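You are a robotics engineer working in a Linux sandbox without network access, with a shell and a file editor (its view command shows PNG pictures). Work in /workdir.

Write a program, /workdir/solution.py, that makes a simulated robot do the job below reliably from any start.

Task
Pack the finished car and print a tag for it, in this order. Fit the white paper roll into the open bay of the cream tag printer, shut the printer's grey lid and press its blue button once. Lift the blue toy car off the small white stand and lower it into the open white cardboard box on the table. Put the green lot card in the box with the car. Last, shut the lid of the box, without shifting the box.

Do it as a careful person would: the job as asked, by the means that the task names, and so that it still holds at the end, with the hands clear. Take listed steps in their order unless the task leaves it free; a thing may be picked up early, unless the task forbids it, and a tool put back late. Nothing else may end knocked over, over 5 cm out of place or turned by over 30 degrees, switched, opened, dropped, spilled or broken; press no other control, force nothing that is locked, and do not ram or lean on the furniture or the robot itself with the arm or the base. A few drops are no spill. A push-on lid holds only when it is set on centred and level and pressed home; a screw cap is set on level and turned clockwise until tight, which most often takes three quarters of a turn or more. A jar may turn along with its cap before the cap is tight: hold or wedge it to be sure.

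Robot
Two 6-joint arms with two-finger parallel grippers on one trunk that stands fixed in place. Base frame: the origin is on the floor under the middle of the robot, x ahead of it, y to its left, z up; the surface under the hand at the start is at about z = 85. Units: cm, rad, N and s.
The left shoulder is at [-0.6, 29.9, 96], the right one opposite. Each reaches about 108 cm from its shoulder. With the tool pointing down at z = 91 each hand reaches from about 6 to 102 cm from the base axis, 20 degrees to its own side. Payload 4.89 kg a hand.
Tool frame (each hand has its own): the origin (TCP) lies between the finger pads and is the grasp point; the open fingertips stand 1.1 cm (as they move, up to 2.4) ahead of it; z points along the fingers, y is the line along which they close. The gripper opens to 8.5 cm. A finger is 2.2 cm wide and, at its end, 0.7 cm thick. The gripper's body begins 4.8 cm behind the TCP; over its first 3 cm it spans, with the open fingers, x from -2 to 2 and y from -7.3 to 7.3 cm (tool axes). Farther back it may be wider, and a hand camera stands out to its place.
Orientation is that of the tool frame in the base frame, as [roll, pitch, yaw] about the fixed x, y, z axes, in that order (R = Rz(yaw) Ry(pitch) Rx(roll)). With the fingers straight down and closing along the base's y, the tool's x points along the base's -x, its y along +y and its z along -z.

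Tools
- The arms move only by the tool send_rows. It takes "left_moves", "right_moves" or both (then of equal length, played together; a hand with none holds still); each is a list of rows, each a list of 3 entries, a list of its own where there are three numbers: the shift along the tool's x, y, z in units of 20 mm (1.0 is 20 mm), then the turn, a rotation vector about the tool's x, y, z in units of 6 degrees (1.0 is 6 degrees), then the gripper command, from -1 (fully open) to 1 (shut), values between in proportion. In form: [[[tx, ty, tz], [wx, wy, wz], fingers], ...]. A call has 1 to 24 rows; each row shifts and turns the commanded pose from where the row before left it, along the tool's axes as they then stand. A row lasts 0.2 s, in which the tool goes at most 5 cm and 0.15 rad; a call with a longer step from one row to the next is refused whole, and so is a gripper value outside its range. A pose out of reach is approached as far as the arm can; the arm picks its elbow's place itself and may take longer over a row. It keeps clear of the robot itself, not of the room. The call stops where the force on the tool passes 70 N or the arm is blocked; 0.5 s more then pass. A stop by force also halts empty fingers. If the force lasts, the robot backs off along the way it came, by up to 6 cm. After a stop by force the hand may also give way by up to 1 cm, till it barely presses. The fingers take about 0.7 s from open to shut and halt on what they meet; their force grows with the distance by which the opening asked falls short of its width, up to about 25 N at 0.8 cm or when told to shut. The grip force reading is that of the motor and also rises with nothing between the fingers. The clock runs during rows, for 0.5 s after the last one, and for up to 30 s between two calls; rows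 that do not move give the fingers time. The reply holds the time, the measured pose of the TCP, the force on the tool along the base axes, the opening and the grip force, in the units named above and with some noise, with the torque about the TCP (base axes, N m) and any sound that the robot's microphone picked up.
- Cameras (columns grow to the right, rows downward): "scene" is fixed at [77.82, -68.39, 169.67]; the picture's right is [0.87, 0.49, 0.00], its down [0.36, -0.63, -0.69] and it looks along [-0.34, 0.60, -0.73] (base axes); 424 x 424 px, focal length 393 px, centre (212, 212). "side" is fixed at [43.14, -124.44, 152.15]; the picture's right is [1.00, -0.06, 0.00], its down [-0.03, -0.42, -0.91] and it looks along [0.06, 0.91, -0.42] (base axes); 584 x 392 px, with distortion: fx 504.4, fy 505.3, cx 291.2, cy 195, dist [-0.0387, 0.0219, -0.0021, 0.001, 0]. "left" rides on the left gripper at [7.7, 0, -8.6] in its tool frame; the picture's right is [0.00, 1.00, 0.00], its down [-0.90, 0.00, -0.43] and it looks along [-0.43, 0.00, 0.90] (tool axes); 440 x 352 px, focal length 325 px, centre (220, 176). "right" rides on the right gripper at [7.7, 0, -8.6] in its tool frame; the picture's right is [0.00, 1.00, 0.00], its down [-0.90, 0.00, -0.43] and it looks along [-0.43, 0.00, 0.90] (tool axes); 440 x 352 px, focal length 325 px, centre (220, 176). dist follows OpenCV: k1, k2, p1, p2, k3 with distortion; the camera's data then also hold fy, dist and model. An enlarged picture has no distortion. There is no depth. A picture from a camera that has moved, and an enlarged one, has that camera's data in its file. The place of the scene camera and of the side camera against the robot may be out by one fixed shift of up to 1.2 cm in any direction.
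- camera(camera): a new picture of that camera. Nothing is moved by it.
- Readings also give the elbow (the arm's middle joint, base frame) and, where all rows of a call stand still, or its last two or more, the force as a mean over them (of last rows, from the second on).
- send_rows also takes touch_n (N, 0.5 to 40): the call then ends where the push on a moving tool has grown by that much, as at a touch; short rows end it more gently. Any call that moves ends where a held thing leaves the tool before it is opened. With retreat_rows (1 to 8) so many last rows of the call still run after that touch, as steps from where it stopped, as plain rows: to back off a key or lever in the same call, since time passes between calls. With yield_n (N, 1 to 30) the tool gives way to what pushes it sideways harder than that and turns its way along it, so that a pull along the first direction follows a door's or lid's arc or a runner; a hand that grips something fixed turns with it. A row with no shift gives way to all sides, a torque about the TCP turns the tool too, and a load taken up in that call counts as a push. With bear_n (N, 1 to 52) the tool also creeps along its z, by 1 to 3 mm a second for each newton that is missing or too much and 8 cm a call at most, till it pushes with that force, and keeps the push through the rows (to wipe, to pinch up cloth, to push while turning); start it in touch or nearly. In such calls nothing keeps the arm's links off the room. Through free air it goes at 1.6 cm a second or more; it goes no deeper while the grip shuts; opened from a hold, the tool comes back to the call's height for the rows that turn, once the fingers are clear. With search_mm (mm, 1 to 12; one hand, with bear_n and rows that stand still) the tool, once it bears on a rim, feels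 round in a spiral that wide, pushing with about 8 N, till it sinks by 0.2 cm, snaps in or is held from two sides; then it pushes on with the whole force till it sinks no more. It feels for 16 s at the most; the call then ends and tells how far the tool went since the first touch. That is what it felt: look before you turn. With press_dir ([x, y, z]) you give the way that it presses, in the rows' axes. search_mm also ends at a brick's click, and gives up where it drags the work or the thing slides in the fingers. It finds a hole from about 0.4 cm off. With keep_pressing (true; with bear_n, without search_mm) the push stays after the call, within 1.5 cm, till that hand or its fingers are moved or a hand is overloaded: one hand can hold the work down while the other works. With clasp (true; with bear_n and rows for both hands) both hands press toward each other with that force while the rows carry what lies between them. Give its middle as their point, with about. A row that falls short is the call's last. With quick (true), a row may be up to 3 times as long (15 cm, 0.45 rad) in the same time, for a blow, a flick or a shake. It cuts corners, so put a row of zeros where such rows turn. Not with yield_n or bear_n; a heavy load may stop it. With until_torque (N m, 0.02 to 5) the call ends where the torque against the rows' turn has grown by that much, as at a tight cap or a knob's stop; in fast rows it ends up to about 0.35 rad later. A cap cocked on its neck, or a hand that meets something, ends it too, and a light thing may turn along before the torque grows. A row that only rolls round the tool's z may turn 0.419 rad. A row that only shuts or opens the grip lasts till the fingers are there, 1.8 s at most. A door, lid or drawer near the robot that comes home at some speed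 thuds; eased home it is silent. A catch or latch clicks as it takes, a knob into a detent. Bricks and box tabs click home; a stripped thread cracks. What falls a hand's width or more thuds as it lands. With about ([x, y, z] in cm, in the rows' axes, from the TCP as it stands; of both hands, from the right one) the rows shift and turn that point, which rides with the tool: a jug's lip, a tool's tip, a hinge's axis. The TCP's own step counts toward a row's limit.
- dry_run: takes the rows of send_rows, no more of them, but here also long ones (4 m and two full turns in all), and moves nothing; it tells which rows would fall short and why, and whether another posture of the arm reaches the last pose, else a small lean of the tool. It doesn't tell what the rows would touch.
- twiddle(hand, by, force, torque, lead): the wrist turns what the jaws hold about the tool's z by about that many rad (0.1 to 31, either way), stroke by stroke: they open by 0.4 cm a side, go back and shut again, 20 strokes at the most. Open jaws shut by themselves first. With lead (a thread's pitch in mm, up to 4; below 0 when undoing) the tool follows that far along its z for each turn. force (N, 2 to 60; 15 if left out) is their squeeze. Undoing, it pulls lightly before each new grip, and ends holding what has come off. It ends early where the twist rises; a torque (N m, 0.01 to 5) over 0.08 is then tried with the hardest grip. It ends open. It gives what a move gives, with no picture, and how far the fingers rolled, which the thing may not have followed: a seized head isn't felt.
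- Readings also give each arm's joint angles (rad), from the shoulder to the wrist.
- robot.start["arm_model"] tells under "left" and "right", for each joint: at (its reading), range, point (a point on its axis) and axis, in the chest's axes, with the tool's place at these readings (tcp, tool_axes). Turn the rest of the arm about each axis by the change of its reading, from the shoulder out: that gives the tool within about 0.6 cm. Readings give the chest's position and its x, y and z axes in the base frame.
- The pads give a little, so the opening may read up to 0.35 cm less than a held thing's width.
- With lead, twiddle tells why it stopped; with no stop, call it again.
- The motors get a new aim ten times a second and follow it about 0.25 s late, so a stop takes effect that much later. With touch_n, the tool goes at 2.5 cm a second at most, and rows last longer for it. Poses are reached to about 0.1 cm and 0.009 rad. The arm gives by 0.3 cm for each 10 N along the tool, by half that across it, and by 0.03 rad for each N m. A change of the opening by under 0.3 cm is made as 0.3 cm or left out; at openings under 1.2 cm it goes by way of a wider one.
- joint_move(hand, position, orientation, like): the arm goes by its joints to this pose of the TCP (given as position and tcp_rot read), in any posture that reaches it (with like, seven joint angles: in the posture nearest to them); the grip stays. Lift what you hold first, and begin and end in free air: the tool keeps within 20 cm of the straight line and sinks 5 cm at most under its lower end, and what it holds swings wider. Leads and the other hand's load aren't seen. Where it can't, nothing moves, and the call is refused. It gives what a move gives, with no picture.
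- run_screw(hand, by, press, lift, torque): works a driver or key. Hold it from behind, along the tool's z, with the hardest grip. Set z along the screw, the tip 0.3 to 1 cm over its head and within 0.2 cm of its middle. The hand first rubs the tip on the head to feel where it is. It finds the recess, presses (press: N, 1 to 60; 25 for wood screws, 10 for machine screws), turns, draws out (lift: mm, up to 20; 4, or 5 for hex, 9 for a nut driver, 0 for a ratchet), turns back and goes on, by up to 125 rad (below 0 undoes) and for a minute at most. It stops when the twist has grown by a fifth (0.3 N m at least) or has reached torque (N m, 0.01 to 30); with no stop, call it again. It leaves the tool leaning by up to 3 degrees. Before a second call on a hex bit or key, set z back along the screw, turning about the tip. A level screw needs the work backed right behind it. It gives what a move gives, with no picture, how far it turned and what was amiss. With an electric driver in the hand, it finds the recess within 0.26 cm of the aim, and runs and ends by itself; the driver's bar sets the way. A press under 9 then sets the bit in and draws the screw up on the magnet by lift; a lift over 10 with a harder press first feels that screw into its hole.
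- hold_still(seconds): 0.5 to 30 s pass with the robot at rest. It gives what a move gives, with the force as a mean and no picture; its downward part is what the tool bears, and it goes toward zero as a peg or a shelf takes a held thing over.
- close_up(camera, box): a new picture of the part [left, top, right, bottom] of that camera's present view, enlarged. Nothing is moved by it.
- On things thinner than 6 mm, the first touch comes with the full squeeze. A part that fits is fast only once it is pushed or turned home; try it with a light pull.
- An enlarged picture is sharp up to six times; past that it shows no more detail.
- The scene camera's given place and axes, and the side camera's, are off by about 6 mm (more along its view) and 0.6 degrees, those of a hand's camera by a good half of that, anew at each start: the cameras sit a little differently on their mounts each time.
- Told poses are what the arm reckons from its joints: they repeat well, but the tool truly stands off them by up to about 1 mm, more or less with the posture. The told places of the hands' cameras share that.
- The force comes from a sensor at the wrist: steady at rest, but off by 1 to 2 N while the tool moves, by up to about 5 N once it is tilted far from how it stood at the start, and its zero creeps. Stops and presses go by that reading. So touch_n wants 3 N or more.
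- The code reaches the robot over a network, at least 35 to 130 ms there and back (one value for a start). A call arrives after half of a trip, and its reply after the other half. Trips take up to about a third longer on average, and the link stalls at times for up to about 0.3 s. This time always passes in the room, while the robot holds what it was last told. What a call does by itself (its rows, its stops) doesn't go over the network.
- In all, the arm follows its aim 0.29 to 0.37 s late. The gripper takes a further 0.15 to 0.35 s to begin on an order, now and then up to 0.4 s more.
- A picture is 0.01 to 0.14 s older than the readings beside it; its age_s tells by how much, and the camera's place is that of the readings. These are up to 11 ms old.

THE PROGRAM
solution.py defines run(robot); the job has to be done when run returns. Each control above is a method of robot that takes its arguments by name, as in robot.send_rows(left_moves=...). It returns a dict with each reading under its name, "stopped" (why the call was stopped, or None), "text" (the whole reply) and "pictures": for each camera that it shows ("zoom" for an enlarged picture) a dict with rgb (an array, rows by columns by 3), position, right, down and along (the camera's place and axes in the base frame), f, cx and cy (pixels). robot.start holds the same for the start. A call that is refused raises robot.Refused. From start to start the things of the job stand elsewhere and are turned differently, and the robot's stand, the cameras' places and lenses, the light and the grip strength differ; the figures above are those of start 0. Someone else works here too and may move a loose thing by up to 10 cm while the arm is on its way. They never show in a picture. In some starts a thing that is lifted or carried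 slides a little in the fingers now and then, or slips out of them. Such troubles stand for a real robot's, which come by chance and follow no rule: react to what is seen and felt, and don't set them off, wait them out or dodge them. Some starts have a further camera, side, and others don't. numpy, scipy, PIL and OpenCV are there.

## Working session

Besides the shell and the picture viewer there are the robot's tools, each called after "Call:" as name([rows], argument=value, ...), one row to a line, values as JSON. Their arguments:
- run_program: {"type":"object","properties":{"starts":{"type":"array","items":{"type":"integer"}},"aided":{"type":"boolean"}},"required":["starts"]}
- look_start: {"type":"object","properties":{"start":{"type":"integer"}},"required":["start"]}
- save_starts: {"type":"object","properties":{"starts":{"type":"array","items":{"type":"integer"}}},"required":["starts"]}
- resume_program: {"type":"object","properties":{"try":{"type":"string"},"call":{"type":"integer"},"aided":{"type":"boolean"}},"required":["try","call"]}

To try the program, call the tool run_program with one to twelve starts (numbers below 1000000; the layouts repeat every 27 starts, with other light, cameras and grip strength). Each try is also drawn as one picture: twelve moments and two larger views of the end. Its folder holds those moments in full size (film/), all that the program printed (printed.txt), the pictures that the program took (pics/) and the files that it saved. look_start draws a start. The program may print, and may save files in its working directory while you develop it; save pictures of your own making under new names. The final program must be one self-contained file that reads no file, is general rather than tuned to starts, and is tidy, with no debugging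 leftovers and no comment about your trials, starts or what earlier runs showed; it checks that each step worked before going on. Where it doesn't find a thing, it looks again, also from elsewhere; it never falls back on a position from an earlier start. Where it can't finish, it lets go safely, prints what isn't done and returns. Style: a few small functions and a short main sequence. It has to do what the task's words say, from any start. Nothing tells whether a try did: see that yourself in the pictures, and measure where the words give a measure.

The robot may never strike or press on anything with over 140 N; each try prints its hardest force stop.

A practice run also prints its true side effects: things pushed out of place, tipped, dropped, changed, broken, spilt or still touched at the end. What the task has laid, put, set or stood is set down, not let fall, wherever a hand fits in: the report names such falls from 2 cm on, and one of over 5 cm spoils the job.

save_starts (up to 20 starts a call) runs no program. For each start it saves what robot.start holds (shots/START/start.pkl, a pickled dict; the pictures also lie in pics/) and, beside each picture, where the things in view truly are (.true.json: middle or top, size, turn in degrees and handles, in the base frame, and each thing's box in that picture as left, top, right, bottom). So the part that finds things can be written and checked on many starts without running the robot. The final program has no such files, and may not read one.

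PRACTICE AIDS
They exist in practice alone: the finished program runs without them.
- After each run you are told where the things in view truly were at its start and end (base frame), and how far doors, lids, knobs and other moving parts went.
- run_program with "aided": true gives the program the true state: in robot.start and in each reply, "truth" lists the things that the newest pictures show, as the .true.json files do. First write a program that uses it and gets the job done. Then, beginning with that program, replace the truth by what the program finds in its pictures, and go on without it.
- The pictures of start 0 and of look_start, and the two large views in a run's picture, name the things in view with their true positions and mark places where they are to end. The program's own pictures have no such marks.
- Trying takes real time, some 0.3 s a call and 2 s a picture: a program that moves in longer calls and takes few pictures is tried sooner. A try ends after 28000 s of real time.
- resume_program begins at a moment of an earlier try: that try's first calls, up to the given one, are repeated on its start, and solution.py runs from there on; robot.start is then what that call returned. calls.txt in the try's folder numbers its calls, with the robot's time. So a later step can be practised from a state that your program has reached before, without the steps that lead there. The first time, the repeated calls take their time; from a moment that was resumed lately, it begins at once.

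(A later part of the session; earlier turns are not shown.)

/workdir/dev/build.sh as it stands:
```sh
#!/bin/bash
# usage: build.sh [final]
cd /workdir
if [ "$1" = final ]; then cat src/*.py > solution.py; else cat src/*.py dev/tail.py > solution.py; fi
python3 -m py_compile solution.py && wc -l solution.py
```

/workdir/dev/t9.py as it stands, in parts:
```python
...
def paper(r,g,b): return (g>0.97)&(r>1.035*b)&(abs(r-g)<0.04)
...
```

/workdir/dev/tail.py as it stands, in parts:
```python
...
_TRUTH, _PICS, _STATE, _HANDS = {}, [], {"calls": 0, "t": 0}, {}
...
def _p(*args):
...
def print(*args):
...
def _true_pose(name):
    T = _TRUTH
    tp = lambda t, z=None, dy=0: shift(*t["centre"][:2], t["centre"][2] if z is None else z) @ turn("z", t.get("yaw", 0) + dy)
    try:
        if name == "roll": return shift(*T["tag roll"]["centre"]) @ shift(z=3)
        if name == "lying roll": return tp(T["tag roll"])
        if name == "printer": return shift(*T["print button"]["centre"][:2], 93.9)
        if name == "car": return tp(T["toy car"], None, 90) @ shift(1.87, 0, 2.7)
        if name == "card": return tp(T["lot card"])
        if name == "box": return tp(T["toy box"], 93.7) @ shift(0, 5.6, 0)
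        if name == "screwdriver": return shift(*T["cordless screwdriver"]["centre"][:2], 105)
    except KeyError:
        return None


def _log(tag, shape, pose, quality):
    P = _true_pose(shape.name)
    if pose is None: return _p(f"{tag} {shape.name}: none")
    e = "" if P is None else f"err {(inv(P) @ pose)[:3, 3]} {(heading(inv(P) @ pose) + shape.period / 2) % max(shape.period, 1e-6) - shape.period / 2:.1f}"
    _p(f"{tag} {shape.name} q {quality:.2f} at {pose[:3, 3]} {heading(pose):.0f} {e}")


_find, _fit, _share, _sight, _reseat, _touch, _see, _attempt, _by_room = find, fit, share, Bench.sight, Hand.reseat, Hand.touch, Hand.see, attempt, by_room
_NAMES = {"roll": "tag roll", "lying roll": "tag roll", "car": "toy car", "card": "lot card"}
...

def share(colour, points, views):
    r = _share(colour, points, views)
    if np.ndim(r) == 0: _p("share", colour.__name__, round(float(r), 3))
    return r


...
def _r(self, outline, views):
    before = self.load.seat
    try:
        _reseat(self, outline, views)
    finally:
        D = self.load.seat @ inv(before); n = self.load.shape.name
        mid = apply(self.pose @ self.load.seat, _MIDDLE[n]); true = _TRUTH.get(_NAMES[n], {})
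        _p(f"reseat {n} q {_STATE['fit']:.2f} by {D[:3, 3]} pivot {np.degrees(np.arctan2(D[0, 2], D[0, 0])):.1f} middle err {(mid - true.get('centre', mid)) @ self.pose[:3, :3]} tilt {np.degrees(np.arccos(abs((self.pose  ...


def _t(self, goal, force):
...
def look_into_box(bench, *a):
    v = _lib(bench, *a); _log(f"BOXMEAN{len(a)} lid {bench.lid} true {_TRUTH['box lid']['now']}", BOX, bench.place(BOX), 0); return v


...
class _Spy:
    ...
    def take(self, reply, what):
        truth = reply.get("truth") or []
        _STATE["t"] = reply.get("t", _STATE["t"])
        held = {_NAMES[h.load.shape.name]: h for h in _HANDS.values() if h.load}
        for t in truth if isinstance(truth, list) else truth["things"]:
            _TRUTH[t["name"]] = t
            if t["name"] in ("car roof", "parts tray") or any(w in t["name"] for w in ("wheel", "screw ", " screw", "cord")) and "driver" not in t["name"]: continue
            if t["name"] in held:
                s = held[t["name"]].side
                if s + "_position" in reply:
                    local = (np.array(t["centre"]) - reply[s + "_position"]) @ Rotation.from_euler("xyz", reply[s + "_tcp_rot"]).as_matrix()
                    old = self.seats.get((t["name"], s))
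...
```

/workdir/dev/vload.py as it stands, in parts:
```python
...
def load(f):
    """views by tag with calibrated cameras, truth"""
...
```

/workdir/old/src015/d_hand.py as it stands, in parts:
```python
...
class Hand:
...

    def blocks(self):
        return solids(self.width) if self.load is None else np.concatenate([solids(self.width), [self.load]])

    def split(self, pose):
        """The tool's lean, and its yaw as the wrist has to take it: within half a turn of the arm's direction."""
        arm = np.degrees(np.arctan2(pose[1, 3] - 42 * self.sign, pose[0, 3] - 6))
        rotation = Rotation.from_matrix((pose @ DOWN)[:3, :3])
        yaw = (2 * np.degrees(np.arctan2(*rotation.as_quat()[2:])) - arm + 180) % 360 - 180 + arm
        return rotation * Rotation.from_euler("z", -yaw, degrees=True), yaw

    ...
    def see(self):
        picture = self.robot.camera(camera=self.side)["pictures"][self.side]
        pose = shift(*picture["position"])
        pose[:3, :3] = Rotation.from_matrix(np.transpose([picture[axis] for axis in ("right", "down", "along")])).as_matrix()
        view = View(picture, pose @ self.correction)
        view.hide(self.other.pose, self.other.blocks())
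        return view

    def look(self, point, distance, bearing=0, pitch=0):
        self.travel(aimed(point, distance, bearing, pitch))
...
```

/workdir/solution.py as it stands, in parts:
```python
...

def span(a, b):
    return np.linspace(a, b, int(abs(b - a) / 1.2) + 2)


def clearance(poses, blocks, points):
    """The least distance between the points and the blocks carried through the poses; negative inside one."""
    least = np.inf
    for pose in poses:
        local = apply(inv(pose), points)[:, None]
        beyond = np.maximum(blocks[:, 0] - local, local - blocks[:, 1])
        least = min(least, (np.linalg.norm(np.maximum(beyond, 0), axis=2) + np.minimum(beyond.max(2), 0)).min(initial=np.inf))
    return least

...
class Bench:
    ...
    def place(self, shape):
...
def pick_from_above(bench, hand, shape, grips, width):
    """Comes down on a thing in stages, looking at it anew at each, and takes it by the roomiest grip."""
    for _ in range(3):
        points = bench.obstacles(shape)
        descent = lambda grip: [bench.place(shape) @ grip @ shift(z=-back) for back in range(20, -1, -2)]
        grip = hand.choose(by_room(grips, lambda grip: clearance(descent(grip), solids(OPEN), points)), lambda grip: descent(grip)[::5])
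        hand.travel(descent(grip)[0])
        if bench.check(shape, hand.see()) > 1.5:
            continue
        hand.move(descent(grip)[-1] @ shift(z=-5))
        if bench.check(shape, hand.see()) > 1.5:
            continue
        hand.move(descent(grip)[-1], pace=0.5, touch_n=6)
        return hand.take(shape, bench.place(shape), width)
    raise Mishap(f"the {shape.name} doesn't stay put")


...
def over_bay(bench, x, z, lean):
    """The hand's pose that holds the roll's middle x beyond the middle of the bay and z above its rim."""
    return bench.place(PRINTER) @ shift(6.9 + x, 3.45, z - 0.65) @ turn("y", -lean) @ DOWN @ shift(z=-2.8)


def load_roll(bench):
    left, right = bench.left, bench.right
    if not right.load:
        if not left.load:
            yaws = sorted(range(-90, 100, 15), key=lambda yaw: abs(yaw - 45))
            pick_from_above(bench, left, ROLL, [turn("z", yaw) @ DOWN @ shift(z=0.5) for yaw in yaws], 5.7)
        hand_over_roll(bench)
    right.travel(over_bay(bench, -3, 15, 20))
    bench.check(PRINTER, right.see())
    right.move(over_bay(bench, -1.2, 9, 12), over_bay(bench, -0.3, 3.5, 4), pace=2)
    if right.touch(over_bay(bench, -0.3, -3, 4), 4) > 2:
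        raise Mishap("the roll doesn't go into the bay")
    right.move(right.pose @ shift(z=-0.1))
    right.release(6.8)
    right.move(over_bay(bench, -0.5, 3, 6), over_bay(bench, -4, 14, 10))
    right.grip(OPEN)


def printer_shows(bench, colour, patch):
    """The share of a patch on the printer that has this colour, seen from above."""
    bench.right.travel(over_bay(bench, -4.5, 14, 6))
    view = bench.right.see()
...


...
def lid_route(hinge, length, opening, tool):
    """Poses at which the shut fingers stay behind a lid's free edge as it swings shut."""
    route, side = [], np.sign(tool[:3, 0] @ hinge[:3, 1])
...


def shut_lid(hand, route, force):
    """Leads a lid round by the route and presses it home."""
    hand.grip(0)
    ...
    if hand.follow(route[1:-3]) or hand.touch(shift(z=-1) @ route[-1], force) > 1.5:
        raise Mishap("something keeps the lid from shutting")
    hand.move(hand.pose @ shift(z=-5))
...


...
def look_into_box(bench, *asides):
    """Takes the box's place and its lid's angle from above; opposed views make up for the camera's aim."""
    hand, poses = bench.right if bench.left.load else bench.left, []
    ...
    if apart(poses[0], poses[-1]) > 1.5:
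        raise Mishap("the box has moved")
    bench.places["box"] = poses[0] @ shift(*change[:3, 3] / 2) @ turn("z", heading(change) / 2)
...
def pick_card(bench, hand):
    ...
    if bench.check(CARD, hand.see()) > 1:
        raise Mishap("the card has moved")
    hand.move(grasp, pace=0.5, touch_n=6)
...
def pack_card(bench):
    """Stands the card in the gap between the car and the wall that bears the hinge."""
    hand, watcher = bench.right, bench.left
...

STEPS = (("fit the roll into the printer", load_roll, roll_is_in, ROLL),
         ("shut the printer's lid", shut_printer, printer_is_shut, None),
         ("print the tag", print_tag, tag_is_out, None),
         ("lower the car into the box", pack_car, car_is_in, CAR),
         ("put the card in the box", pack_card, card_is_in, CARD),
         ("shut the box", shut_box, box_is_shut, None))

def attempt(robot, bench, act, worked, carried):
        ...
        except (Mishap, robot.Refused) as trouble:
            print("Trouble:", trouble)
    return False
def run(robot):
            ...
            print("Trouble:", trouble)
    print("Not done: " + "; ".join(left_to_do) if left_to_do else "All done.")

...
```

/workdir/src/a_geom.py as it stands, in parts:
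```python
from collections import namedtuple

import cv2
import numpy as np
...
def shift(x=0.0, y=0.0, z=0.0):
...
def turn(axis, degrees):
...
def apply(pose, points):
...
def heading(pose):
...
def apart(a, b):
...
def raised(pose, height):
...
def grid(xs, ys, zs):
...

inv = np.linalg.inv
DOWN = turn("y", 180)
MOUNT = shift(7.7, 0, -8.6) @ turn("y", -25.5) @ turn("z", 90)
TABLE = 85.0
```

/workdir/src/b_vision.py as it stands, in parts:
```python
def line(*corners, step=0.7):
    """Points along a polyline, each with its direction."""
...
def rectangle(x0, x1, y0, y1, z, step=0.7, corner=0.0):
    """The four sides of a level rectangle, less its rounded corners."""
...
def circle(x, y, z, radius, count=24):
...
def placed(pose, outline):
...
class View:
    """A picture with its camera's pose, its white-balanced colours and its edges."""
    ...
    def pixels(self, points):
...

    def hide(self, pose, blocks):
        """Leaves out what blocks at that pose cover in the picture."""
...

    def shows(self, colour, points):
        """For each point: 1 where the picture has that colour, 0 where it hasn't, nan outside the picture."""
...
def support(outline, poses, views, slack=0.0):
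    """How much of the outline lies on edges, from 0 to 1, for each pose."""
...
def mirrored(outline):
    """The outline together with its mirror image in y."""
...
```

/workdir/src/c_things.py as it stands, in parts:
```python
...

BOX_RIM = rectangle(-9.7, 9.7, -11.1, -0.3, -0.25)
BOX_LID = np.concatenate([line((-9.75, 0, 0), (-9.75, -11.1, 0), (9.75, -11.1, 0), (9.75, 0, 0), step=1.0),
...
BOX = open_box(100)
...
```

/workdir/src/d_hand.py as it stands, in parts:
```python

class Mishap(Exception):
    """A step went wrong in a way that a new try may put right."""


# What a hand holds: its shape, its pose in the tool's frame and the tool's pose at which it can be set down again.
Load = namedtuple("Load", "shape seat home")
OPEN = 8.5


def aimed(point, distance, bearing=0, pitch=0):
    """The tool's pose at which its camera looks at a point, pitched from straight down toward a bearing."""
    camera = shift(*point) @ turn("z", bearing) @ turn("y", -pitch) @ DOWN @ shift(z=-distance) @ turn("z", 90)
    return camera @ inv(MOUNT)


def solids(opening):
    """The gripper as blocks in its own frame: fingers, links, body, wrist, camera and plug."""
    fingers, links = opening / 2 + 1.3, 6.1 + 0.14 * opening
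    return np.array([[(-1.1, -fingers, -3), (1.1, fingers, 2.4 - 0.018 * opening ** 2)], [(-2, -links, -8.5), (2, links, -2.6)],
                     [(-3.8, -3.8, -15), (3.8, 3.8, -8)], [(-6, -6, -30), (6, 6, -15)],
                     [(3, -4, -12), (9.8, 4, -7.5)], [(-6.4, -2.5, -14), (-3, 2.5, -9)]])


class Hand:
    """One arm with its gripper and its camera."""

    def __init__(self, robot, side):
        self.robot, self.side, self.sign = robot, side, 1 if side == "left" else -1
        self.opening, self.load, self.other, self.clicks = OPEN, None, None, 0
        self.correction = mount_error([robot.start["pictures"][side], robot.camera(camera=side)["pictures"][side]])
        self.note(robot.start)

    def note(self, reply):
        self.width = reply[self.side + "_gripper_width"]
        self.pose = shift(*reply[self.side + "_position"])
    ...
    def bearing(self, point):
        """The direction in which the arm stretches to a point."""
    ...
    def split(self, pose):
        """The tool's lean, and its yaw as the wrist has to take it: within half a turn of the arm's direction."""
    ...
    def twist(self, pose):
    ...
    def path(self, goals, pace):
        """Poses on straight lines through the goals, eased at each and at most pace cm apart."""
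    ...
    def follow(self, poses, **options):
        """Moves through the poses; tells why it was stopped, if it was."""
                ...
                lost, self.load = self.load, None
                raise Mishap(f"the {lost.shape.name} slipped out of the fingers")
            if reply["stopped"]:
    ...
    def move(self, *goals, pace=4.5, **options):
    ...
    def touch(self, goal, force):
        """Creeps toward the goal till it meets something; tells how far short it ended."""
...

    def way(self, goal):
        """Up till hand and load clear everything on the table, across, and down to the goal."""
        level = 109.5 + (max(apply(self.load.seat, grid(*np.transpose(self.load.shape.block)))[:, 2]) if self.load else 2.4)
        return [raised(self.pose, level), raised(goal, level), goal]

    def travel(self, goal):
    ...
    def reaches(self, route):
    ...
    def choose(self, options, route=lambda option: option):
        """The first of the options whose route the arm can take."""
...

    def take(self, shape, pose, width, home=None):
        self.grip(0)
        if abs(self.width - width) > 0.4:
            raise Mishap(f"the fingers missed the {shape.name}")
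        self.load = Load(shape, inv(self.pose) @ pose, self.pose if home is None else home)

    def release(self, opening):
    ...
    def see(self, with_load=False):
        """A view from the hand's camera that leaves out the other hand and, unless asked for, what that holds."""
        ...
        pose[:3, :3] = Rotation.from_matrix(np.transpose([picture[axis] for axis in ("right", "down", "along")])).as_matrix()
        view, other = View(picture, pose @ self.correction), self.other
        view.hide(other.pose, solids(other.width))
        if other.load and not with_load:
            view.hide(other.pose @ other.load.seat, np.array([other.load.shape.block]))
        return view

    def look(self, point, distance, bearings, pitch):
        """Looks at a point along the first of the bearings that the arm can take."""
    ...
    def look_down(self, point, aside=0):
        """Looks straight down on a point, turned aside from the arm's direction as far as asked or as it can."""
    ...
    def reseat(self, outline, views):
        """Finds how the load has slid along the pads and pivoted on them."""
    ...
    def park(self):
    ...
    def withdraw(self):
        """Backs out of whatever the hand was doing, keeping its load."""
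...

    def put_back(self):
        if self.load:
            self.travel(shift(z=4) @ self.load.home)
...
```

```bash
cd /workdir && cat > dev/ik.py <<'E'
# offline arm model (design aid)
import pickle,glob,sys
for f in sorted(glob.glob('/workdir/src/[a-d]_*.py')): exec(open(f).read())
np.set_printoptions(precision=1,suppress=True,linewidth=170)
M=pickle.load(open('/workdir/shots/0/start.pkl','rb'))['arm_model']
J=[0,1,3,4,5,6]
def fk(side,q,full=False):
    m=M[side]; T=shift(z=96); axes=[];pts=[]
    for j,a in zip(J,q):
        p=np.array(m['point'][j]); w=np.array(m['axis'][j]); w=w/np.linalg.norm(w)
        axes.append(T[:3,:3]@w); pts.append(apply(T,p))
        R=np.eye(4); R[:3,:3]=Rotation.from_rotvec(w*(a-m['at'][j])).as_matrix()
        T=T@shift(*p)@R@shift(*-p)
    E=shift(*m['tcp']); E[:3,:3]=Rotation.from_matrix(np.transpose(m['tool_axes'])).as_matrix()
    return (T@E,np.array(axes),np.array(pts)) if full else T@E
def ik(side,q,goal):
    lo,hi=np.array([M[side]['range'][j] for j in J]).T
    for _ in range(25):
        T,w,p=fk(side,q,True)
        e=np.r_[(goal-T)[:3,3],20*Rotation.from_matrix(goal[:3,:3]@T[:3,:3].T).as_rotvec()]
        if abs(e).max()<0.02: break
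        A=np.vstack([np.cross(w,T[:3,3]-p).T,20*w.T])
        d=np.linalg.solve(A.T@A+0.5*np.eye(6),A.T@e); q=np.clip(q+d*min(1,0.3/abs(d).max()),lo,hi)
    return q,abs(e).max()
class Sim(Hand):
    def __init__(s,side):
        s.side=side; s.sign=1 if side=='left' else -1; s.q=np.array([M[side]['at'][j] for j in J]); s.pose=fk(side,s.q); s.load=None
    def go(s,*goals,show=False):
        worst=0; Q=[]; low=999
        for P in s.path(list(goals),4):
            s.q,e=ik(s.side,s.q,P); worst=max(worst,e); Q.append(s.q); low=min(low,fk(s.side,s.q,True)[2][3:,2].min())
        s.pose=goals[-1]; Q=np.degrees(Q)
        if show: print(s.side,'err',round(worst,2),'q',Q[-1],'min',Q.min(0),'max',Q.max(0),'step',abs(np.diff(Q,axis=0)).max().round(1),'lowest wrist',round(low,1))
        return worst
if __name__=='__main__':
    for z,yaw in (122,-135),(122,-125):
        r,l=Sim('right'),Sim('left')
        pick=shift(39,-37,91.7)@turn('z',-90)@shift(0,1.9,1.3)@turn('x',-72)@DOWN@shift(z=-2.4)
        r.go(*r.way(pick),show=True)
        give=shift(52,-16,z)@turn('z',yaw)@turn('x',-90)@DOWN
        r.go(*r.way(give),show=True); print(fk('right',r.q,True)[2])
        for flip in 'x','y':
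            l=Sim('left'); l.go(*l.way(shift(42,52,122)@DOWN)); take=give@shift(z=9.5)@turn(flip,180)
            l.go(*l.way(take@shift(z=-7)),take,show=True); print(fk('left',l.q,True)[2].tolist().__len__(),fk('left',l.q,True)[2][2:])
            l.go(take@shift(z=-7)); l.go(*l.way(shift(42,10,116)@DOWN),show=True)
E
python3 dev/ik.py
```

```text
right err 0.02 q [-8.1 32.4 90.3 50.8 97.7 87.5] min [-8.1 -9.6 73.9 27.  90.  -2.2] max [-2.2 32.4 90.3 75.  97.7 87.5] step 5.1 lowest wrist 98.1
right err 0.02 q [-4.1 33.  56.5 -0.5 49.1 90. ] min [-8.1 23.6 56.5 -0.5 49.1 87.5] max [-4.1 33.  89.7 49.6 97.7 92.6] step 5.1 lowest wrist 99.1
[[  6.  -42.   96. ]
 [  7.  -28.2  96. ]
 [ 29.1 -43.  131.7]
 [ 68.2 -45.8 132. ]
 [ 69.1 -33.1 132. ]
 [ 62.  -26.  122. ]]
left err 0.02 q [ 37.8  11.9 118.8 220.7  82.8 -90. ] min [-36.6 -41.7  93.5  75.6  48.5 -90. ] max [ 37.8  11.9 136.  222.4  90.  -36.6] step 9.6 lowest wrist 112.0
6 [[ 12.5  36.1 137.6]
 [ 36.   17.9 112. ]
 [ 28.2   7.8 112. ]
 [ 35.2   0.8 122. ]]
left err 0.02 q [25.5 -3.9 91.3 87.4 90.  25.5] min [ 25.5 -17.6  91.3  87.4  76.6 -90. ] max [ 36.2   3.  130.2 222.4  90.   25.5] step 5.2 lowest wrist 112.0
left err 0.02 q [ 37.8  11.9 118.8 220.7  82.8  90. ] min [-36.6 -41.7  93.5  75.6  48.7 -36.6] max [ 37.8  11.9 136.  222.4  90.   90. ] step 15.9 lowest wrist 112.0
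6 [[ 12.5  36.1 137.6]
 [ 36.   17.9 112. ]
 [ 28.2   7.8 112. ]
 [ 35.2   0.8 122. ]]
left err 0.02 q [25.5 -3.9 91.3 87.4 90.  25.5] min [ 25.5 -17.5  91.3  87.4  76.6  25.5] max [ 36.2   3.  130.2 222.4  90.   90. ] step 8.6 lowest wrist 112.0
right err 0.02 q [-8.1 32.4 90.3 50.8 97.7 87.5] min [-8.1 -9.6 73.9 27.  90.  -2.2] max [-2.2 32.4 90.3 75.  97.7 87.5] step 5.1 lowest wrist 98.1
right err 0.02 q [-1.1 38.5 47.4 -4.  56.1 90. ] min [-8.1 23.6 47.4 -4.  56.1 87.5] max [-1.1 38.5 89.7 49.6 97.7 91.6] step 5.1 lowest wrist 99.1
[[  6.  -42.   96. ]
 [  6.3 -28.2  96. ]
 [ 32.5 -41.8 129.2]
 [ 71.6 -42.6 132. ]
 [ 71.8 -29.9 132. ]
 [ 63.6 -24.1 122. ]]
left err 0.02 q [ 46.3  14.4 115.5 219.9 101.3 -90. ] min [-36.6 -43.1  93.5  75.6  58.8 -90. ] max [ 48.6  14.4 134.4 221.9 103.6 -36.6] step 8.9 lowest wrist 112.0
6 [[ 12.8  33.9 137.2]
 [ 33.6  12.1 112. ]
 [ 24.4   3.3 112. ]
 [ 32.6  -2.4 122. ]]
left err 0.02 q [25.5 -3.9 91.3 87.4 90.  25.5] min [ 25.5 -15.7  91.3  87.4  87.8 -90. ] max [ 48.6   7.  126.5 221.9 103.6  25.5] step 5.3 lowest wrist 112.0
left err 0.02 q [ 46.3  14.4 115.5 219.9 101.3  90. ] min [-36.6 -43.2  93.5  75.6  58.9 -36.6] max [ 48.6  14.4 134.4 221.9 103.6  90. ] step 13.0 lowest wrist 112.0
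6 [[ 12.8  33.9 137.2]
 [ 33.6  12.1 112. ]
 [ 24.4   3.3 112. ]
 [ 32.6  -2.4 122. ]]
left err 0.02 q [25.5 -3.9 91.3 87.4 90.  25.5] min [ 25.5 -15.7  91.3  87.4  87.8  25.5] max [ 48.6   7.  126.5 221.9 103.6  90. ] step 7.8 lowest wrist 112.0
```

```bash
cd /workdir && mkdir -p old/src022 && cp src/*.py dev/tail.py old/src022/ && python3 - <<'E'
import re
p='src/a_geom.py'; s=open(p).read()
s=s.replace("from collections import namedtuple\n","from collections import namedtuple\nfrom itertools import cycle\n")
s=s.replace('''

inv = np.linalg.inv''','''

def span(a, b):
    return np.linspace(a, b, int(abs(b - a) / 1.2) + 2)


def block(low, high):
    """Points that fill the space between two corners."""
    return grid(*map(span, low, high))


inv = np.linalg.inv''')
open(p,'w').write(s)

p='src/b_vision.py'; s=open(p).read()
a=s.index('    def hide('); b=s.index('    def shows(')
s=s[:a]+'''    def hide(self, points):
        """Leaves out what a solid with these corners covers in the picture."""
        if apply(inv(self.pose), points)[:, 2].min() > 1:
            hull = cv2.convexHull(self.pixels(points).astype(np.int32))
            self.hidden |= cv2.fillConvexPoly(np.zeros(self.hidden.shape, np.uint8), hull, 1) > 0

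'''+s[b:]
open(p,'w').write(s)

p='src/c_things.py'; s=open(p).read()
a=s.index('BOX_RIM ='); b=s.index('def share(')
s=s[:a]+'''def paper(r, g, b):
    return (g > 0.97) & (r > 1.035 * b) & (abs(r - g) < 0.04)


# A shape's patch has its colour, and so has its origin, which lies at one of its heights. It looks the same after a
# turn by its period. Step and spread set the search for it, and least is the support that it needs. The origins: on the
# roll's top face or in its middle, on the printer's button, the car's roof, the card's middle and the box's hinge.
Shape = namedtuple("Shape", "outline colour patch heights period step spread least bulk")
ROLL = Shape(np.concatenate([circle(0, 0, 0, 2.9, 36), circle(0, 0, 0, 0.95, 16)]), dark, grid(0, 0, 0),
             (91.0, 92.7, 99.4), 0, 0.5, (0.4, 0.4, 0.1, 0, 0, 0), 0.47, block((-2.9, -2.9, -6), (2.9, 2.9, 0)))
LYING_ROLL = Shape(mirrored(np.concatenate([placed(turn("x", 90), circle(0, 0, 3, 2.9, 40)[3:18]), line((2.9, 0, 0), (2.9, 3, 0), step=0.45),
                                            line((-2.9, 0, 0), (-2.9, 3, 0), step=0.45)])), paper, grid((-1, 1), (-2, 0, 2), 2.7),
                   (87.9, 96.3), 180, 0.6, (0.5, 0.5, 0.2, 0, 0, 4), 0.45, block((-2.9, -3, -2.9), (2.9, 3, 2.9)))
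PRINTER = Shape(np.concatenate([
    circle(0, 0, 0, 0.97, 16), circle(4.05, -1.1, -0.5, 0.5, 8), circle(4.05, 8.0, -0.5, 0.5, 8),
    rectangle(-0.85, 0.95, 2.45, 8.0, -0.5, step=0.5), line((9, -0.15, -0.5), (2.75, -0.15, -0.5), (2.75, 7.05, -0.5), (9, 7.05, -0.5)),
    line((12, -1.95, -0.5), (-2.4, -1.95, -0.5), (-2.4, 8.85, -0.5), (12, 8.85, -0.5), step=1.0)]), blue, grid(0, 0, 0),
    (93.9,), 360, 0.5, (0.4, 0.4, 0.1, 0, 0, 3), 0.38, np.vstack([block((-2.4, -2, -8), (12.5, 9, -0.5)), block((11, -2, 0), (12.5, 9, 10))]))
CAR = Shape(np.concatenate([
    rectangle(-2.42, 2.42, -2.88, 2.88, 0, step=0.25, corner=1.0), circle(0.6, 0, 0.3, 0.45, 8),
    rectangle(-9.9, 6.3, -4.05, 4.05, -3.0, step=0.5, corner=2.0)]), yellow, grid((-1.5, 0, 1.5), (-1.8, 1.8), 0),
    (94.2, 91.4), 360, 0.7, (0.5, 0.5, 0.3, 0, 0, 4), 0.35, block((-10.1, -4.2, -6.2), (6.4, 4.2, 0)))
CARD = Shape(rectangle(-6.35, 6.35, -3.8, 3.8, 0, step=0.5), green, grid((-5, -2, 2, 5), (-2.6, 0, 2.6), 0),
             (85.1, 87.3, 89.5, 91.7, 93.9), 180, 1.0, (0.7, 0.7, 1.0, 3, 5, 4), 0.35, block((-6.4, -3.8, 0), (6.4, 3.8, 0)))
DRIVER = Shape(circle(0, 0, 0, 1.7, 24), orange, grid(0, 0, 0), (105.0,), 0, 0.5, (0.4, 0.4, 0, 0, 0, 0), 0.2, block((-2, -2, -18), (2, 2, 1.5)))
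BOX_LID = np.concatenate([line((-9.75, 0, 0), (-9.75, -11.1, 0), (9.75, -11.1, 0), (9.75, 0, 0), step=1.0),
                          line((-9, -11.4, -1.7), (9, -11.4, -1.7), step=1.0)])


def open_box(lid):
    """The box with its lid at that angle."""
    swing = turn("x", -lid)
    outline = np.concatenate([rectangle(-9.7, 9.7, -11.1, -0.3, -0.25), placed(swing, BOX_LID)])
    patch = np.vstack([grid((-8, -3, 3, 8), (-9.7, -1.5), -1), grid((-8, 8), -5.6, -1), apply(swing, grid((-8, -3, 3, 8), (-3, -6, -9), 0))])
    cover = np.vstack([block((-9.8, -11.2, 0), (9.8, 0, 0)), block((-9, -11.1, -2), (9, -11.1, -1))])
    bulk = np.vstack([block((-9.8, -11.2, -8.6), (9.8, 0, 0)), apply(swing, cover)])
    return Shape(outline, cardboard, patch, (93.7,), 360, 1.5, (0.8, 0.8, 0, 0, 0, 4), 0.3, bulk)


'''+s[b:]
s+='''

class Mishap(Exception):
    """A step went wrong in a way that a new try may put right."""


class Thing:
    """A thing on the table: the shapes that it may show and, while that is known, its pose."""

    def __init__(self, name, *shapes):
        self.name, self.shapes, self.shape, self.pose = name, shapes, shapes[0], None

    def search(self, views):
        for shape in self.shapes:
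            pose, quality = find(shape, views)
            if self.pose is None and quality > shape.least:
                self.shape, self.pose = shape, pose

    def sight(self, *views):
        """Where the pictures show it, at or near its last place."""
        pose, quality = fit(self.shape.outline, self.pose, np.multiply(self.shape.spread, 0.7), views)
        elsewhere, better = find(self.shape, views, self.pose[:2, 3], 13)
        if better > quality + 0.1:
            pose, quality = elsewhere, better
        if quality < self.shape.least:
            self.pose = None
            raise Mishap(f"the {self.name} is no longer in sight")
        return pose

    def check(self, *views):
        """Takes its pose anew from the pictures; tells how far it has moved."""
        before, self.pose = self.pose, self.sight(*views)
        return apart(before, self.pose)
'''
open(p,'w').write(s)

p='src/d_hand.py'; s=open(p).read()
a=s.index('class Mishap'); b=s.index('OPEN = 8.5')
s=s[:a]+'''# What a hand holds, and its pose in the tool's frame.
Load = namedtuple("Load", "thing seat")
'''+s[b:]
s=s.replace("lost.shape.name","lost.thing.name")
s=s.replace('''    def way(self, goal):
        """Up till hand and load clear everything on the table, across, and down to the goal."""
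        level = 109.5 + (max(apply(self.load.seat, grid(*np.transpose(self.load.shape.block)))[:, 2]) if self.load else 2.4)
''','''    def blocks(self):
        """The gripper and its load as blocks in the tool's frame."""
        bulk = apply(self.load.seat, self.load.thing.shape.bulk) if self.load else np.zeros((1, 3))
        return np.vstack([solids(self.width), [[bulk.min(0), bulk.max(0)]]])

    def way(self, goal):
        """Up till hand and load clear everything on the table, across, and down to the goal."""
        level = 109.5 + self.blocks()[..., 2].max()
''')
s=s.replace('''    def take(self, shape, pose, width, home=None):
        self.grip(0)
        if abs(self.width - width) > 0.4:
            raise Mishap(f"the fingers missed the {shape.name}")
        self.load = Load(shape, inv(self.pose) @ pose, self.pose if home is None else home)
''','''    def take(self, thing, pose, width):
        self.grip(0)
        if abs(self.width - width) > 0.4:
            raise Mishap(f"the fingers missed the {thing.name}")
        self.load, thing.pose = Load(thing, inv(self.pose) @ pose), None
''')
s=s.replace('''        view, other = View(picture, pose @ self.correction), self.other
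        view.hide(other.pose, solids(other.width))
        if other.load and not with_load:
            view.hide(other.pose @ other.load.seat, np.array([other.load.shape.block]))
        return view
''','''        view = View(picture, pose @ self.correction)
        for corners in self.other.blocks()[:-1 if with_load else None]:
            view.hide(apply(self.other.pose, grid(*corners.T)))
        return view
''')
s=s.replace("self.load.shape.name","self.load.thing.name")
s=s[:s.index('\n    def put_back')]
open(p,'w').write(s)
E
cat > src/e_bench.py <<'E'


def clearance(poses, blocks, points):
    """The least distance between the points and the blocks carried through the poses; negative inside one."""
    least = np.inf
    for pose in poses:
        local = apply(inv(pose), points)[:, None]
        beyond = np.maximum(blocks[:, 0] - local, local - blocks[:, 1])
        least = min(least, (np.linalg.norm(np.maximum(beyond, 0), axis=2) + np.minimum(beyond.max(2), 0)).min(initial=np.inf))
    return least


def by_room(options, room, enough=2.5):
    """The options that leave any room: first, in their order, those with enough of it, then the roomier ones."""
    rooms = np.array([min(room(option), enough) for option in options])
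    return [options[k] for k in np.argsort(-rooms, kind="stable") if rooms[k] > 0.2]


# Pairs of spots (x, y toward the hand's own side, pitch) at which a hand looks to survey the table.
OUTLOOKS = ((48, 16, 5), (72, 28, 12)), ((44, 2, 10), (62, 32, 8)), ((44, 30, 5), (68, 14, 25)), ((46, -8, 22), (58, 22, 5))


class Bench:
    """The two hands and what they know of the things on the table."""

    def __init__(self, robot):
        self.hands = self.left, self.right = Hand(robot, "left"), Hand(robot, "right")
        self.left.other, self.right.other = self.right, self.left
        self.roll, self.printer = Thing("roll", ROLL, LYING_ROLL), Thing("printer", PRINTER)
        self.car, self.card, self.box = Thing("car", CAR), Thing("card", CARD), Thing("box", open_box(100))
        self.loose = [self.roll, self.printer, self.car, self.card, self.box, Thing("screwdriver", DRIVER)]
        self.outlooks, self.lid, self.pressed = cycle(OUTLOOKS), 100.0, False

    def holds(self, thing):
        return any(hand.load and hand.load.thing is thing for hand in self.hands)

    def survey(self):
        """Looks over the table, from other places each time, for all that has no known place."""
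        views, outlook = [], next(self.outlooks)
        for hand in self.hands:
            for x, y, pitch in outlook:
                point = x, y * hand.sign, TABLE
                views.append(hand.look(point, 56, (0, hand.bearing(point)), pitch))
            hand.park()
        for thing in self.loose:
            if thing.pose is None and not self.holds(thing):
                thing.search(views)

    def locate(self, thing):
        for _ in OUTLOOKS:
            if thing.pose is None:
                self.survey()
        if thing.pose is None:
            raise Mishap(f"the {thing.name} is nowhere in sight")
        return thing.pose

    def obstacles(self, but=None):
        """Points that fill the things which a hand may run into."""
        clouds = [apply(thing.pose, thing.shape.bulk) for thing in self.loose if thing is not but and thing.pose is not None]
        return np.vstack([np.empty((0, 3)), *clouds])

    def set_down(self, hand):
        """Sets a hand's load on a free spot at the front of the table."""
        blocks, points = hand.blocks(), self.obstacles()
        spots = [shift(40, y, TABLE + blocks[..., 2].max()) @ turn("z", -90 * hand.sign) @ DOWN for y in sorted(range(-21, 45, 3), key=abs)]
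        spots = by_room(spots, lambda spot: clearance([shift(z=up) @ spot for up in range(0, 21, 5)], blocks, points), 6)
        spot = hand.choose(spots, lambda spot: [spot])
        hand.travel(shift(z=3) @ spot)
        hand.touch(shift(z=-1.5) @ spot, 3)
        hand.release(OPEN)
        hand.withdraw()

    def start_over(self, keep=None):
        """Backs the hands out and frees them of all but the thing to keep."""
        for hand in sorted(self.hands, key=lambda hand: (bool(hand.load), hand.pose[2, 3])):
            hand.withdraw()
        for hand in self.hands:
            if hand.load and hand.load.thing is not keep:
                self.set_down(hand)
E
cat > src/f_steps.py <<'E'


def pick_from_above(bench, hand, thing, grips, width):
    """Comes down on a thing in stages, looking at it anew at each, and takes it by the roomiest grip."""
    def descent(grip):
        return [thing.pose @ grip @ shift(z=-back) for back in range(20, -1, -2)]

    points = bench.obstacles(thing)
    for _ in range(3):
        grip = hand.choose(by_room(grips, lambda grip: clearance(descent(grip), solids(OPEN), points)), lambda grip: descent(grip)[::5])
        hand.travel(descent(grip)[0])
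        if thing.check(hand.see()) > 1.5:
            continue
        hand.move(descent(grip)[-1] @ shift(z=-5))
        if thing.check(hand.see()) > 1.5:
            continue
        hand.move(descent(grip)[-1], pace=0.5, touch_n=6)
        return hand.take(thing, thing.pose, width)
    raise Mishap(f"the {thing.name} doesn't stay put")


# The tool's pose, from the middle of the lying roll, as the right hand holds it by its end faces.
END_GRIP = DOWN @ shift(z=-2.8)


def pick_roll(bench):
    """The left hand takes the roll if it stands, the right if it lies; from too far off the other brings it nearer."""
    roll, above = bench.roll, shift(z=22) @ bench.locate(bench.roll) @ DOWN
    if roll.shape is ROLL:
        yaws = sorted(range(-90, 100, 15), key=lambda yaw: abs(yaw - 45))
        hand, grips, width = bench.left, [turn("z", yaw) @ DOWN @ shift(z=0.5) for yaw in yaws], 5.7
    else:
        hand, grips, width = bench.right, [turn("z", yaw) @ END_GRIP for yaw in (0, 180)], 6.0
    if hand.reaches([above]):
        return pick_from_above(bench, hand, roll, grips, width)
    pick_from_above(bench, hand.other, roll, grips, width)
    bench.set_down(hand.other)
    pick_roll(bench)


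def hand_over(giver, taker, grasp, pose, width):
    """The taker closes in on the thing at that pose and grips it; the giver lets go and makes way."""
    taker.move(grasp @ shift(z=-4), pace=2)
    taker.move(grasp, pace=0.5, touch_n=6)
    taker.take(giver.load.thing, pose, width)
    giver.release(OPEN)
    giver.move(giver.pose @ shift(z=-8))
    giver.park()


def hand_over_roll(bench):
    """The left hand holds the roll out aslant, and the right takes it by its end faces."""
    left, right, points = bench.left, bench.right, bench.obstacles()
    giving, taking = turn("x", -45) @ turn("z", 90) @ DOWN @ shift(z=-2.5), turn("x", 45) @ END_GRIP
    swept = [shift(z=up) @ pose @ shift(z=-back) for pose in (giving, taking) for up in (0, 5, 10) for back in (0, 8)]
    middles = [shift(x, y, z) for z in (98, 103, 108, 113) for y in (-28, -34, -22) for x in (48, 42, 54)]
    middle = left.choose(by_room(middles, lambda middle: clearance(middle @ swept, solids(OPEN), points), 4), lambda middle: [middle @ giving])
    left.travel(middle @ giving)
    right.travel(middle @ taking @ shift(z=-10))
    foot = circle(0, 0, -6, 2.9, 48)
    left.reseat(np.concatenate([ROLL.outline, foot[apply(left.load.seat, foot[:, 0])[:, 0] > 0.5]]), [left.see(), right.see(with_load=True)])
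    roll = left.pose @ left.load.seat
    grasp = shift(*apply(roll, (0, 0, -3))) @ turn("x", np.degrees(np.arctan2(roll[2, 2], roll[1, 2]))) @ END_GRIP
    hand_over(left, right, grasp, roll, 6.0)


def over_bay(bench, x, z, lean):
    """The hand's pose that holds the roll's middle x beyond the middle of the bay and z above its rim."""
    return bench.locate(bench.printer) @ shift(6.9 + x, 3.45, z - 0.65) @ turn("y", -lean) @ END_GRIP


def load_roll(bench):
    hand, ahead = bench.right, over_bay(bench, -6, 7, 15)
    pick_roll(bench)
    if bench.left.load:
        hand_over_roll(bench)
    hand.move(raised(hand.pose, 100), pace=2.5)
    low_way_is_free = clearance(hand.path([ahead], 3), hand.blocks(), bench.obstacles(bench.printer)) > 2
    hand.move(*[ahead] if low_way_is_free else hand.way(ahead), pace=3)
    bench.printer.check(hand.see())
    hand.move(over_bay(bench, -1.2, 7, 10), over_bay(bench, -0.3, 4, 4), pace=2)
    if hand.touch(over_bay(bench, -0.3, -1.8, 4), 4) > 2.2:
        raise Mishap("the roll doesn't go into the bay")
    hand.move(hand.pose @ shift(z=-0.1))
    hand.release(6.8)
    hand.move(over_bay(bench, -0.5, 4, 6), over_bay(bench, -4, 15, 10))
    hand.grip(OPEN)


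def printer_shows(bench, colour, patch):
    """The share of a patch on the printer that has this colour, seen from above."""
    bench.right.travel(over_bay(bench, -4.5, 15, 6))
    view = bench.right.see()
    bench.printer.check(view)
    return share(colour, apply(bench.printer.pose, patch), [view])


def roll_is_in(bench):
    return printer_shows(bench, pale, grid((6.1, 6.9, 7.7), np.linspace(1.25, 5.65, 9), -1.9)) > 0.9


def lid_route(hinge, length, opening, tool):
    """Poses at which the shut fingers stay behind a lid's free edge as it swings shut."""
    route, side = [], np.sign(tool[:3, 0] @ hinge[:3, 1])
    for angle in np.linspace(opening, 0, int(opening / 4) + 2):
        edge = apply(hinge @ turn("x", -angle), (0, -length, 0.1))
        contact = edge + 1.8 * (hinge @ turn("x", -min(angle, 90)))[:3, 1]
        route.append(shift(*contact) @ tool @ shift(1.1 * side, 0, -2.4))
    return route


def shut_lid(hand, route, force):
    """Leads a lid round by the route and presses it home."""
    hand.grip(0)
    hand.travel(route[0] @ shift(z=-6))
    hand.move(route[0], pace=0.5, touch_n=force)
    if hand.follow(route[1:-3]) or hand.touch(shift(z=-1) @ route[-1], force) > 1.5:
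        raise Mishap("something keeps the lid from shutting")
    hand.move(hand.pose @ shift(z=-5))
    hand.grip(OPEN)


def shut_printer(bench):
    printer = bench.locate(bench.printer)
    hinge = printer @ shift(12.3, 3.45, 0.2) @ turn("z", -90)
    shut_lid(bench.right, lid_route(hinge, 10.1, 92, turn("z", heading(printer)) @ turn("y", -25) @ DOWN), 5)


def printer_is_shut(bench):
    return printer_shows(bench, pale, grid((3.2, 5, 7), (-1.1, 3.45, 8), 0.2)) < 0.1


def print_tag(bench):
    hand, button = bench.right, bench.locate(bench.printer) @ DOWN @ shift(z=-2.4)
    if bench.pressed:
        return
    hand.grip(0)
    hand.travel(button @ shift(z=-2))
    clicks = hand.clicks
    hand.touch(button @ shift(z=0.8), 6)
    hand.move(button @ shift(z=-4))
    bench.pressed = hand.clicks > clicks
    hand.grip(OPEN)


def tag_is_out(bench):
    return printer_shows(bench, pale, grid(span(-6, -3.5), span(1.5, 5.4), -6)) > 0.4


def look_into_box(bench, *asides):
    """Takes the box's place and its lid's angle from above; opposed views make up for the camera's aim."""
    box, poses = bench.box, []
    bench.right.park()
    for aside in asides:
        view = bench.left.look_down(apply(bench.locate(box), (0, -4.5, 0)), aside)
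        box.check(view)
        poses.append(box.pose)
    if apart(poses[0], poses[-1]) > 1.5:
        raise Mishap("the box has moved")
    angles, change = np.arange(50, 153.0), inv(poses[0]) @ poses[-1]
    bench.lid = angles[np.argmax(support(BOX_LID, box.pose @ [turn("x", -angle) for angle in angles], [view]))]
    box.shape, box.pose = open_box(bench.lid), poses[0] @ shift(*change[:3, 3] / 2) @ turn("z", heading(change) / 2)
    return view


def box_route(bench, stations, seating):
    """The left hand's poses that bring its load through stations (y, z, lean) in the box's frame, facing either way."""
    hand = bench.left
    routes = [[bench.box.pose @ shift(0, y, z) @ turn("x", lean) @ turn("z", facing) @ seating @ inv(hand.load.seat)
               for y, z, lean in stations] for facing in (0, 180)]
    return hand.choose(sorted(routes, key=lambda route: hand.twist(route[0])))


def lower_into_box(bench, slants, stations, seating):
    """Lowers the left hand's load through the stations, while the right watches from the side at one of the slants."""
    hand, watcher, box = bench.left, bench.right, bench.box.pose
    bearings = sorted(range(45, 151, 15), key=lambda bearing: -np.cos(np.radians(bearing - heading(box) - np.array(slants))).max())
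    watcher.look(apply(box, (0, -4, 4)), 44, bearings, 50)
    hand.travel(box_route(bench, stations, seating)[0])
    views = [watcher.see(with_load=True)] + [hand.see()] * (hand.width > 1)
    hand.reseat(hand.load.thing.shape.outline, views)
    if apart(box, bench.box.sight(watcher.see())) > 1.3:
        raise Mishap("the box has moved")
    route = box_route(bench, stations, seating)
    hand.move(*route[:2], pace=2)
    hand.move(*route[2:-1], pace=0.5, touch_n=5)
    if hand.touch(route[-1], 3) > 2:
        raise Mishap(f"the {hand.load.thing.name} doesn't go into the box")
    return route


def pack_car(bench):
    hand = bench.left
    bench.locate(bench.car)
    look_into_box(bench, -90, 90)
    pick_from_above(bench, hand, bench.car, [shift(-0.6, 0, 0.5) @ turn("z", yaw) @ DOWN for yaw in (0, 180)], 5.65)
    hand.move(raised(hand.pose, 116), pace=2.5)
    stations = (-8, 20.5, 10), (-7.1, 8, 10), (-6.9, 6.5, 10), (-6.9, 1.5, 10), (-6.25, -0.5, 3), (-6.25, -3.1, 3)
    route, outward = lower_into_box(bench, (35, 145), stations, shift(x=1.85)), -bench.box.pose[:3, 1]
    hand.release(6.4)
    hand.move(shift(*0.3 * outward) @ shift(z=2) @ route[4], shift(*1.5 * outward) @ shift(z=1) @ route[3], shift(*2 * outward) @ route[0], pace=2)
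    hand.grip(OPEN)


def car_is_in(bench):
    view, box = look_into_box(bench, 0), bench.box.pose
    car, quality = find(CAR, [view], apply(box, (0, -5.6, 0)), 5)
    return quality > CAR.least and car[2, 3] < 92.8 and abs(car[:3, 0] @ box[:3, 0]) > 0.97


# The card's pose in the frame of the tool that pinches it by a long edge.
PINCHED = shift(z=4.75) @ turn("x", -90)


def pick_card(bench):
    """The right hand pinches the long edge that stands out over the card's rest."""
    hand, card, middle = bench.right, bench.card, bench.locate(bench.card)[:3, 3]
    card.check(hand.look(middle, 33, (60, 30, 90), 30), hand.look(middle, 33, (0, 30, -30), 5))
    if card.pose[2, 3] < TABLE + 5.5:
        raise Mishap("the card lies too low to be pinched")
    edge = max((card.pose @ turn("z", yaw) for yaw in (0, 180)), key=lambda pose: pose[0, 1])
    grasp = edge @ shift(0, 1.9, 1.3) @ turn("x", -72) @ DOWN @ shift(z=-2.4)
    hand.grip(4)
    hand.travel(grasp @ shift(z=-6))
    if card.check(hand.see()) > 1:
        raise Mishap("the card has moved")
    hand.move(grasp, pace=0.5, touch_n=6)
    hand.take(card, grasp @ PINCHED, 0)
    hand.move(shift(z=10) @ hand.pose, pace=2)


def hand_over_card(bench):
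    """The right hand holds the card out level, and the left pinches its other long edge."""
    left, right = bench.left, bench.right
    right.travel(shift(52, -16, 126) @ turn("z", -135) @ turn("x", -90) @ DOWN)
    grasp = right.pose @ shift(z=9.5) @ turn("x", 180)
    left.travel(grasp @ shift(z=-9))
    hand_over(right, left, grasp, grasp @ PINCHED, 0)


def pack_card(bench):
    """Stands the card in the gap between the car and the wall that bears the hinge."""
    hand = bench.left
    look_into_box(bench, 90, -90)
    if not hand.load:
        hand.park()
        if not bench.right.load:
            pick_card(bench)
        hand_over_card(bench)
    stations = (-7, 9, 20), (-3, 2, 24), (-0.9, -2.5, 24), (-0.7, -4.5, 24), (-0.6, -7.2, 19)
    route, outward = lower_into_box(bench, (55, 125, 235, 305), stations, turn("x", 90) @ shift(y=3.8)), -bench.box.pose[:3, 1]
    hand.release(1.2)
    hand.move(shift(*outward) @ shift(z=0.5) @ route[3], shift(*2 * outward) @ route[0], pace=2)
    hand.grip(OPEN)


def card_is_in(bench):
    view = look_into_box(bench, 0)
    return share(green, apply(bench.box.pose, grid(span(-9, 9), np.arange(-10.8, 0, 0.4), 0)), [view]) > 0.03


def shut_box(bench):
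    hand, box, points = bench.left, bench.locate(bench.box), bench.obstacles(bench.box)
    routes = [lid_route(box, 11.15, bench.lid + 10, turn("z", heading(box) + yaw) @ DOWN) for yaw in (90, 270)]
    routes = by_room(sorted(routes, key=lambda route: hand.twist(route[0])), lambda route: clearance(route[::3], solids(0), points))
    shut_lid(hand, hand.choose(routes), 4)


def box_is_shut(bench):
    top = apply(bench.box.pose, grid(span(-9, 9), span(-10.5, -0.5), 0))
    view = bench.left.look_down(top.mean(0))
    return share(cardboard, top, [view]) > 0.8 and share(blue, top, [view]) < 0.01


def attempt(robot, bench, act, worked, cargo):
    """Does a step till a look shows that it worked; before each new try the hands back off."""
    for again in range(6):
        try:
            if again:
                bench.start_over(keep=bench.card)
                if cargo and not bench.holds(cargo) and cargo.pose is None and worked(bench):
                    return True
            act(bench)
            if worked(bench):
                return True
        except (Mishap, robot.Refused) as trouble:
            print("Trouble:", trouble)
    return False


def run(robot):
    bench = Bench(robot)
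    steps = [("fit the roll into the printer", load_roll, roll_is_in, bench.roll),
             ("shut the printer's lid", shut_printer, printer_is_shut, None),
             ("print the tag", print_tag, tag_is_out, None),
             ("lower the car into the box", pack_car, car_is_in, bench.car),
             ("put the card in the box", pack_card, card_is_in, bench.card),
             ("shut the box", shut_box, box_is_shut, None)]
    while steps and attempt(robot, bench, *steps[0][1:]):
        cargo = steps.pop(0)[-1]
        bench.loose = [thing for thing in bench.loose if thing is not cargo]
    try:
        bench.start_over()
    except (Mishap, robot.Refused) as trouble:
        print("Trouble:", trouble)
    print("Not done: " + "; ".join(step[0] for step in steps) if steps else "All done.")
E
python3 - <<'E'
p='/workdir/dev/tail.py'; s=open(p).read()
s=s.replace('''        if name == "roll": return shift(*T["tag roll"]["centre"]) @ shift(z=3)
        if name == "lying roll": return tp(T["tag roll"])''','''        if name == "roll": return shift(*T["tag roll"]["centre"]) @ shift(z=3)
        if name == "lying": return tp(T["tag roll"])''')
a=s.index('def _log('); b=s.index('def _t(')
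s=s[:a]+'''def _name(shape):
    for n, S in ("roll", ROLL), ("lying", LYING_ROLL), ("printer", PRINTER), ("car", CAR), ("card", CARD), ("screwdriver", DRIVER):
        if shape is S: return n
    return "box"


def _log(tag, shape, pose, quality):
    n = _name(shape); P = _true_pose(n)
    if pose is None: return _p(f"{tag} {n}: none")
    e = "" if P is None else f"err {(inv(P) @ pose)[:3, 3]} {(heading(inv(P) @ pose) + shape.period / 2) % max(shape.period, 1e-6) - shape.period / 2:.1f}"
    _p(f"{tag} {n} q {quality:.2f} at {pose[:3, 3]} {heading(pose):.0f} {e}")


_find, _fit, _share, _sight, _reseat, _touch, _see, _attempt, _by_room = find, fit, share, Thing.sight, Hand.reseat, Hand.touch, Hand.see, attempt, by_room
_NAMES = {"roll": "tag roll", "car": "toy car", "card": "lot card"}
_MIDDLE = {"roll": (0, 0, -3), "car": (-1.87, 0, -2.7), "card": (0, 0, 0)}


def find(shape, views, *a, **k):
    r = _find(shape, views, *a, **k)
    if _sys._getframe(1).f_code.co_name != "sight": _log("find", shape, *r)
    else: _STATE["found"] = r[1]
    return r


def fit(*a):
    r = _fit(*a)
    if _sys._getframe(1).f_code.co_name != "find": _STATE["fit"] = r[1]
    return r


def share(colour, points, views):
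    r = _share(colour, points, views)
    if np.ndim(r) == 0: _p("share", colour.__name__, round(float(r), 3))
    return r


def by_room(options, room, enough=2.5):
    r = _by_room(options, room, enough)
    _p("room", len(r), "of", len(options), round(room(r[0]), 2) if r else None)
    return r


def _s(self, *views):
    try:
        pose = _sight(self, *views)
    except Mishap:
        _p("lost", self.name, _STATE["fit"], _STATE["found"]); raise
    _log(_sys._getframe(1).f_code.co_name + f" (other {_STATE['found']:.2f})", self.shape, pose, _STATE["fit"])
    return pose


def _r(self, outline, views):
    before = self.load.seat
    try:
        _reseat(self, outline, views)
    finally:
        D = self.load.seat @ inv(before); n = self.load.thing.name
        mid = apply(self.pose @ self.load.seat, _MIDDLE[n]); true = _TRUTH.get(_NAMES[n], {})
        _p(f"reseat {n} q {_STATE['fit']:.2f} by {D[:3, 3]} pivot {np.degrees(np.arctan2(D[0, 2], D[0, 0])):.1f} middle err {(mid - true.get('centre', mid)) @ self.pose[:3, :3]} tilt {np.degrees(np.arccos(abs((self.pose @ self.load.seat)[2, 2]))):.0f} true {true.get('tilt')}")


'''+s[b:]
s=s.replace('''true {_TRUTH['box lid']['now']}", BOX, bench.place(BOX), 0)''','''true {_TRUTH.get('box lid', {}).get('now')}", bench.box.shape, bench.box.pose, 0)''')
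s=s.replace("Bench.sight, Hand.reseat","Thing.sight, Hand.reseat").replace("h.load.shape.name","h.load.thing.name")
open(p,'w').write(s)
E
dev/build.sh; python3 -c "
exec(open('solution.py').read().split('# ---- dev')[0]); print(LYING_ROLL.outline[:,0].round(1).tolist()[:30])"; rm -f log.txt
```

```text
1061 solution.py
[[2.6, -3.0, 1.3], [2.3, -3.0, 1.7], [2.1, -3.0, 2.1], [1.7, -3.0, 2.3], [1.3, -3.0, 2.6], [0.9, -3.0, 2.8], [0.5, -3.0, 2.9], [0.0, -3.0, 2.9], [-0.5, -3.0, 2.9], [-0.9, -3.0, 2.8], [-1.3, -3.0, 2.6], [-1.7, -3.0, 2.3], [-2.1, -3.0, 2.1], [-2.3, -3.0, 1.7], [-2.6, -3.0, 1.3], [2.9, 0.2, 0.0], [2.9, 0.6, 0.0], [2.9, 1.1, 0.0], [2.9, 1.5, 0.0], [2.9, 1.9, 0.0], [2.9, 2.4, 0.0], [2.9, 2.8, 0.0], [-2.9, 0.2, 0.0], [-2.9, 0.6, 0.0], [-2.9, 1.1, 0.0], [-2.9, 1.5, 0.0], [-2.9, 1.9, 0.0], [-2.9, 2.4, 0.0], [-2.9, 2.8, 0.0], [2.6, 3.0, 1.3]]
```

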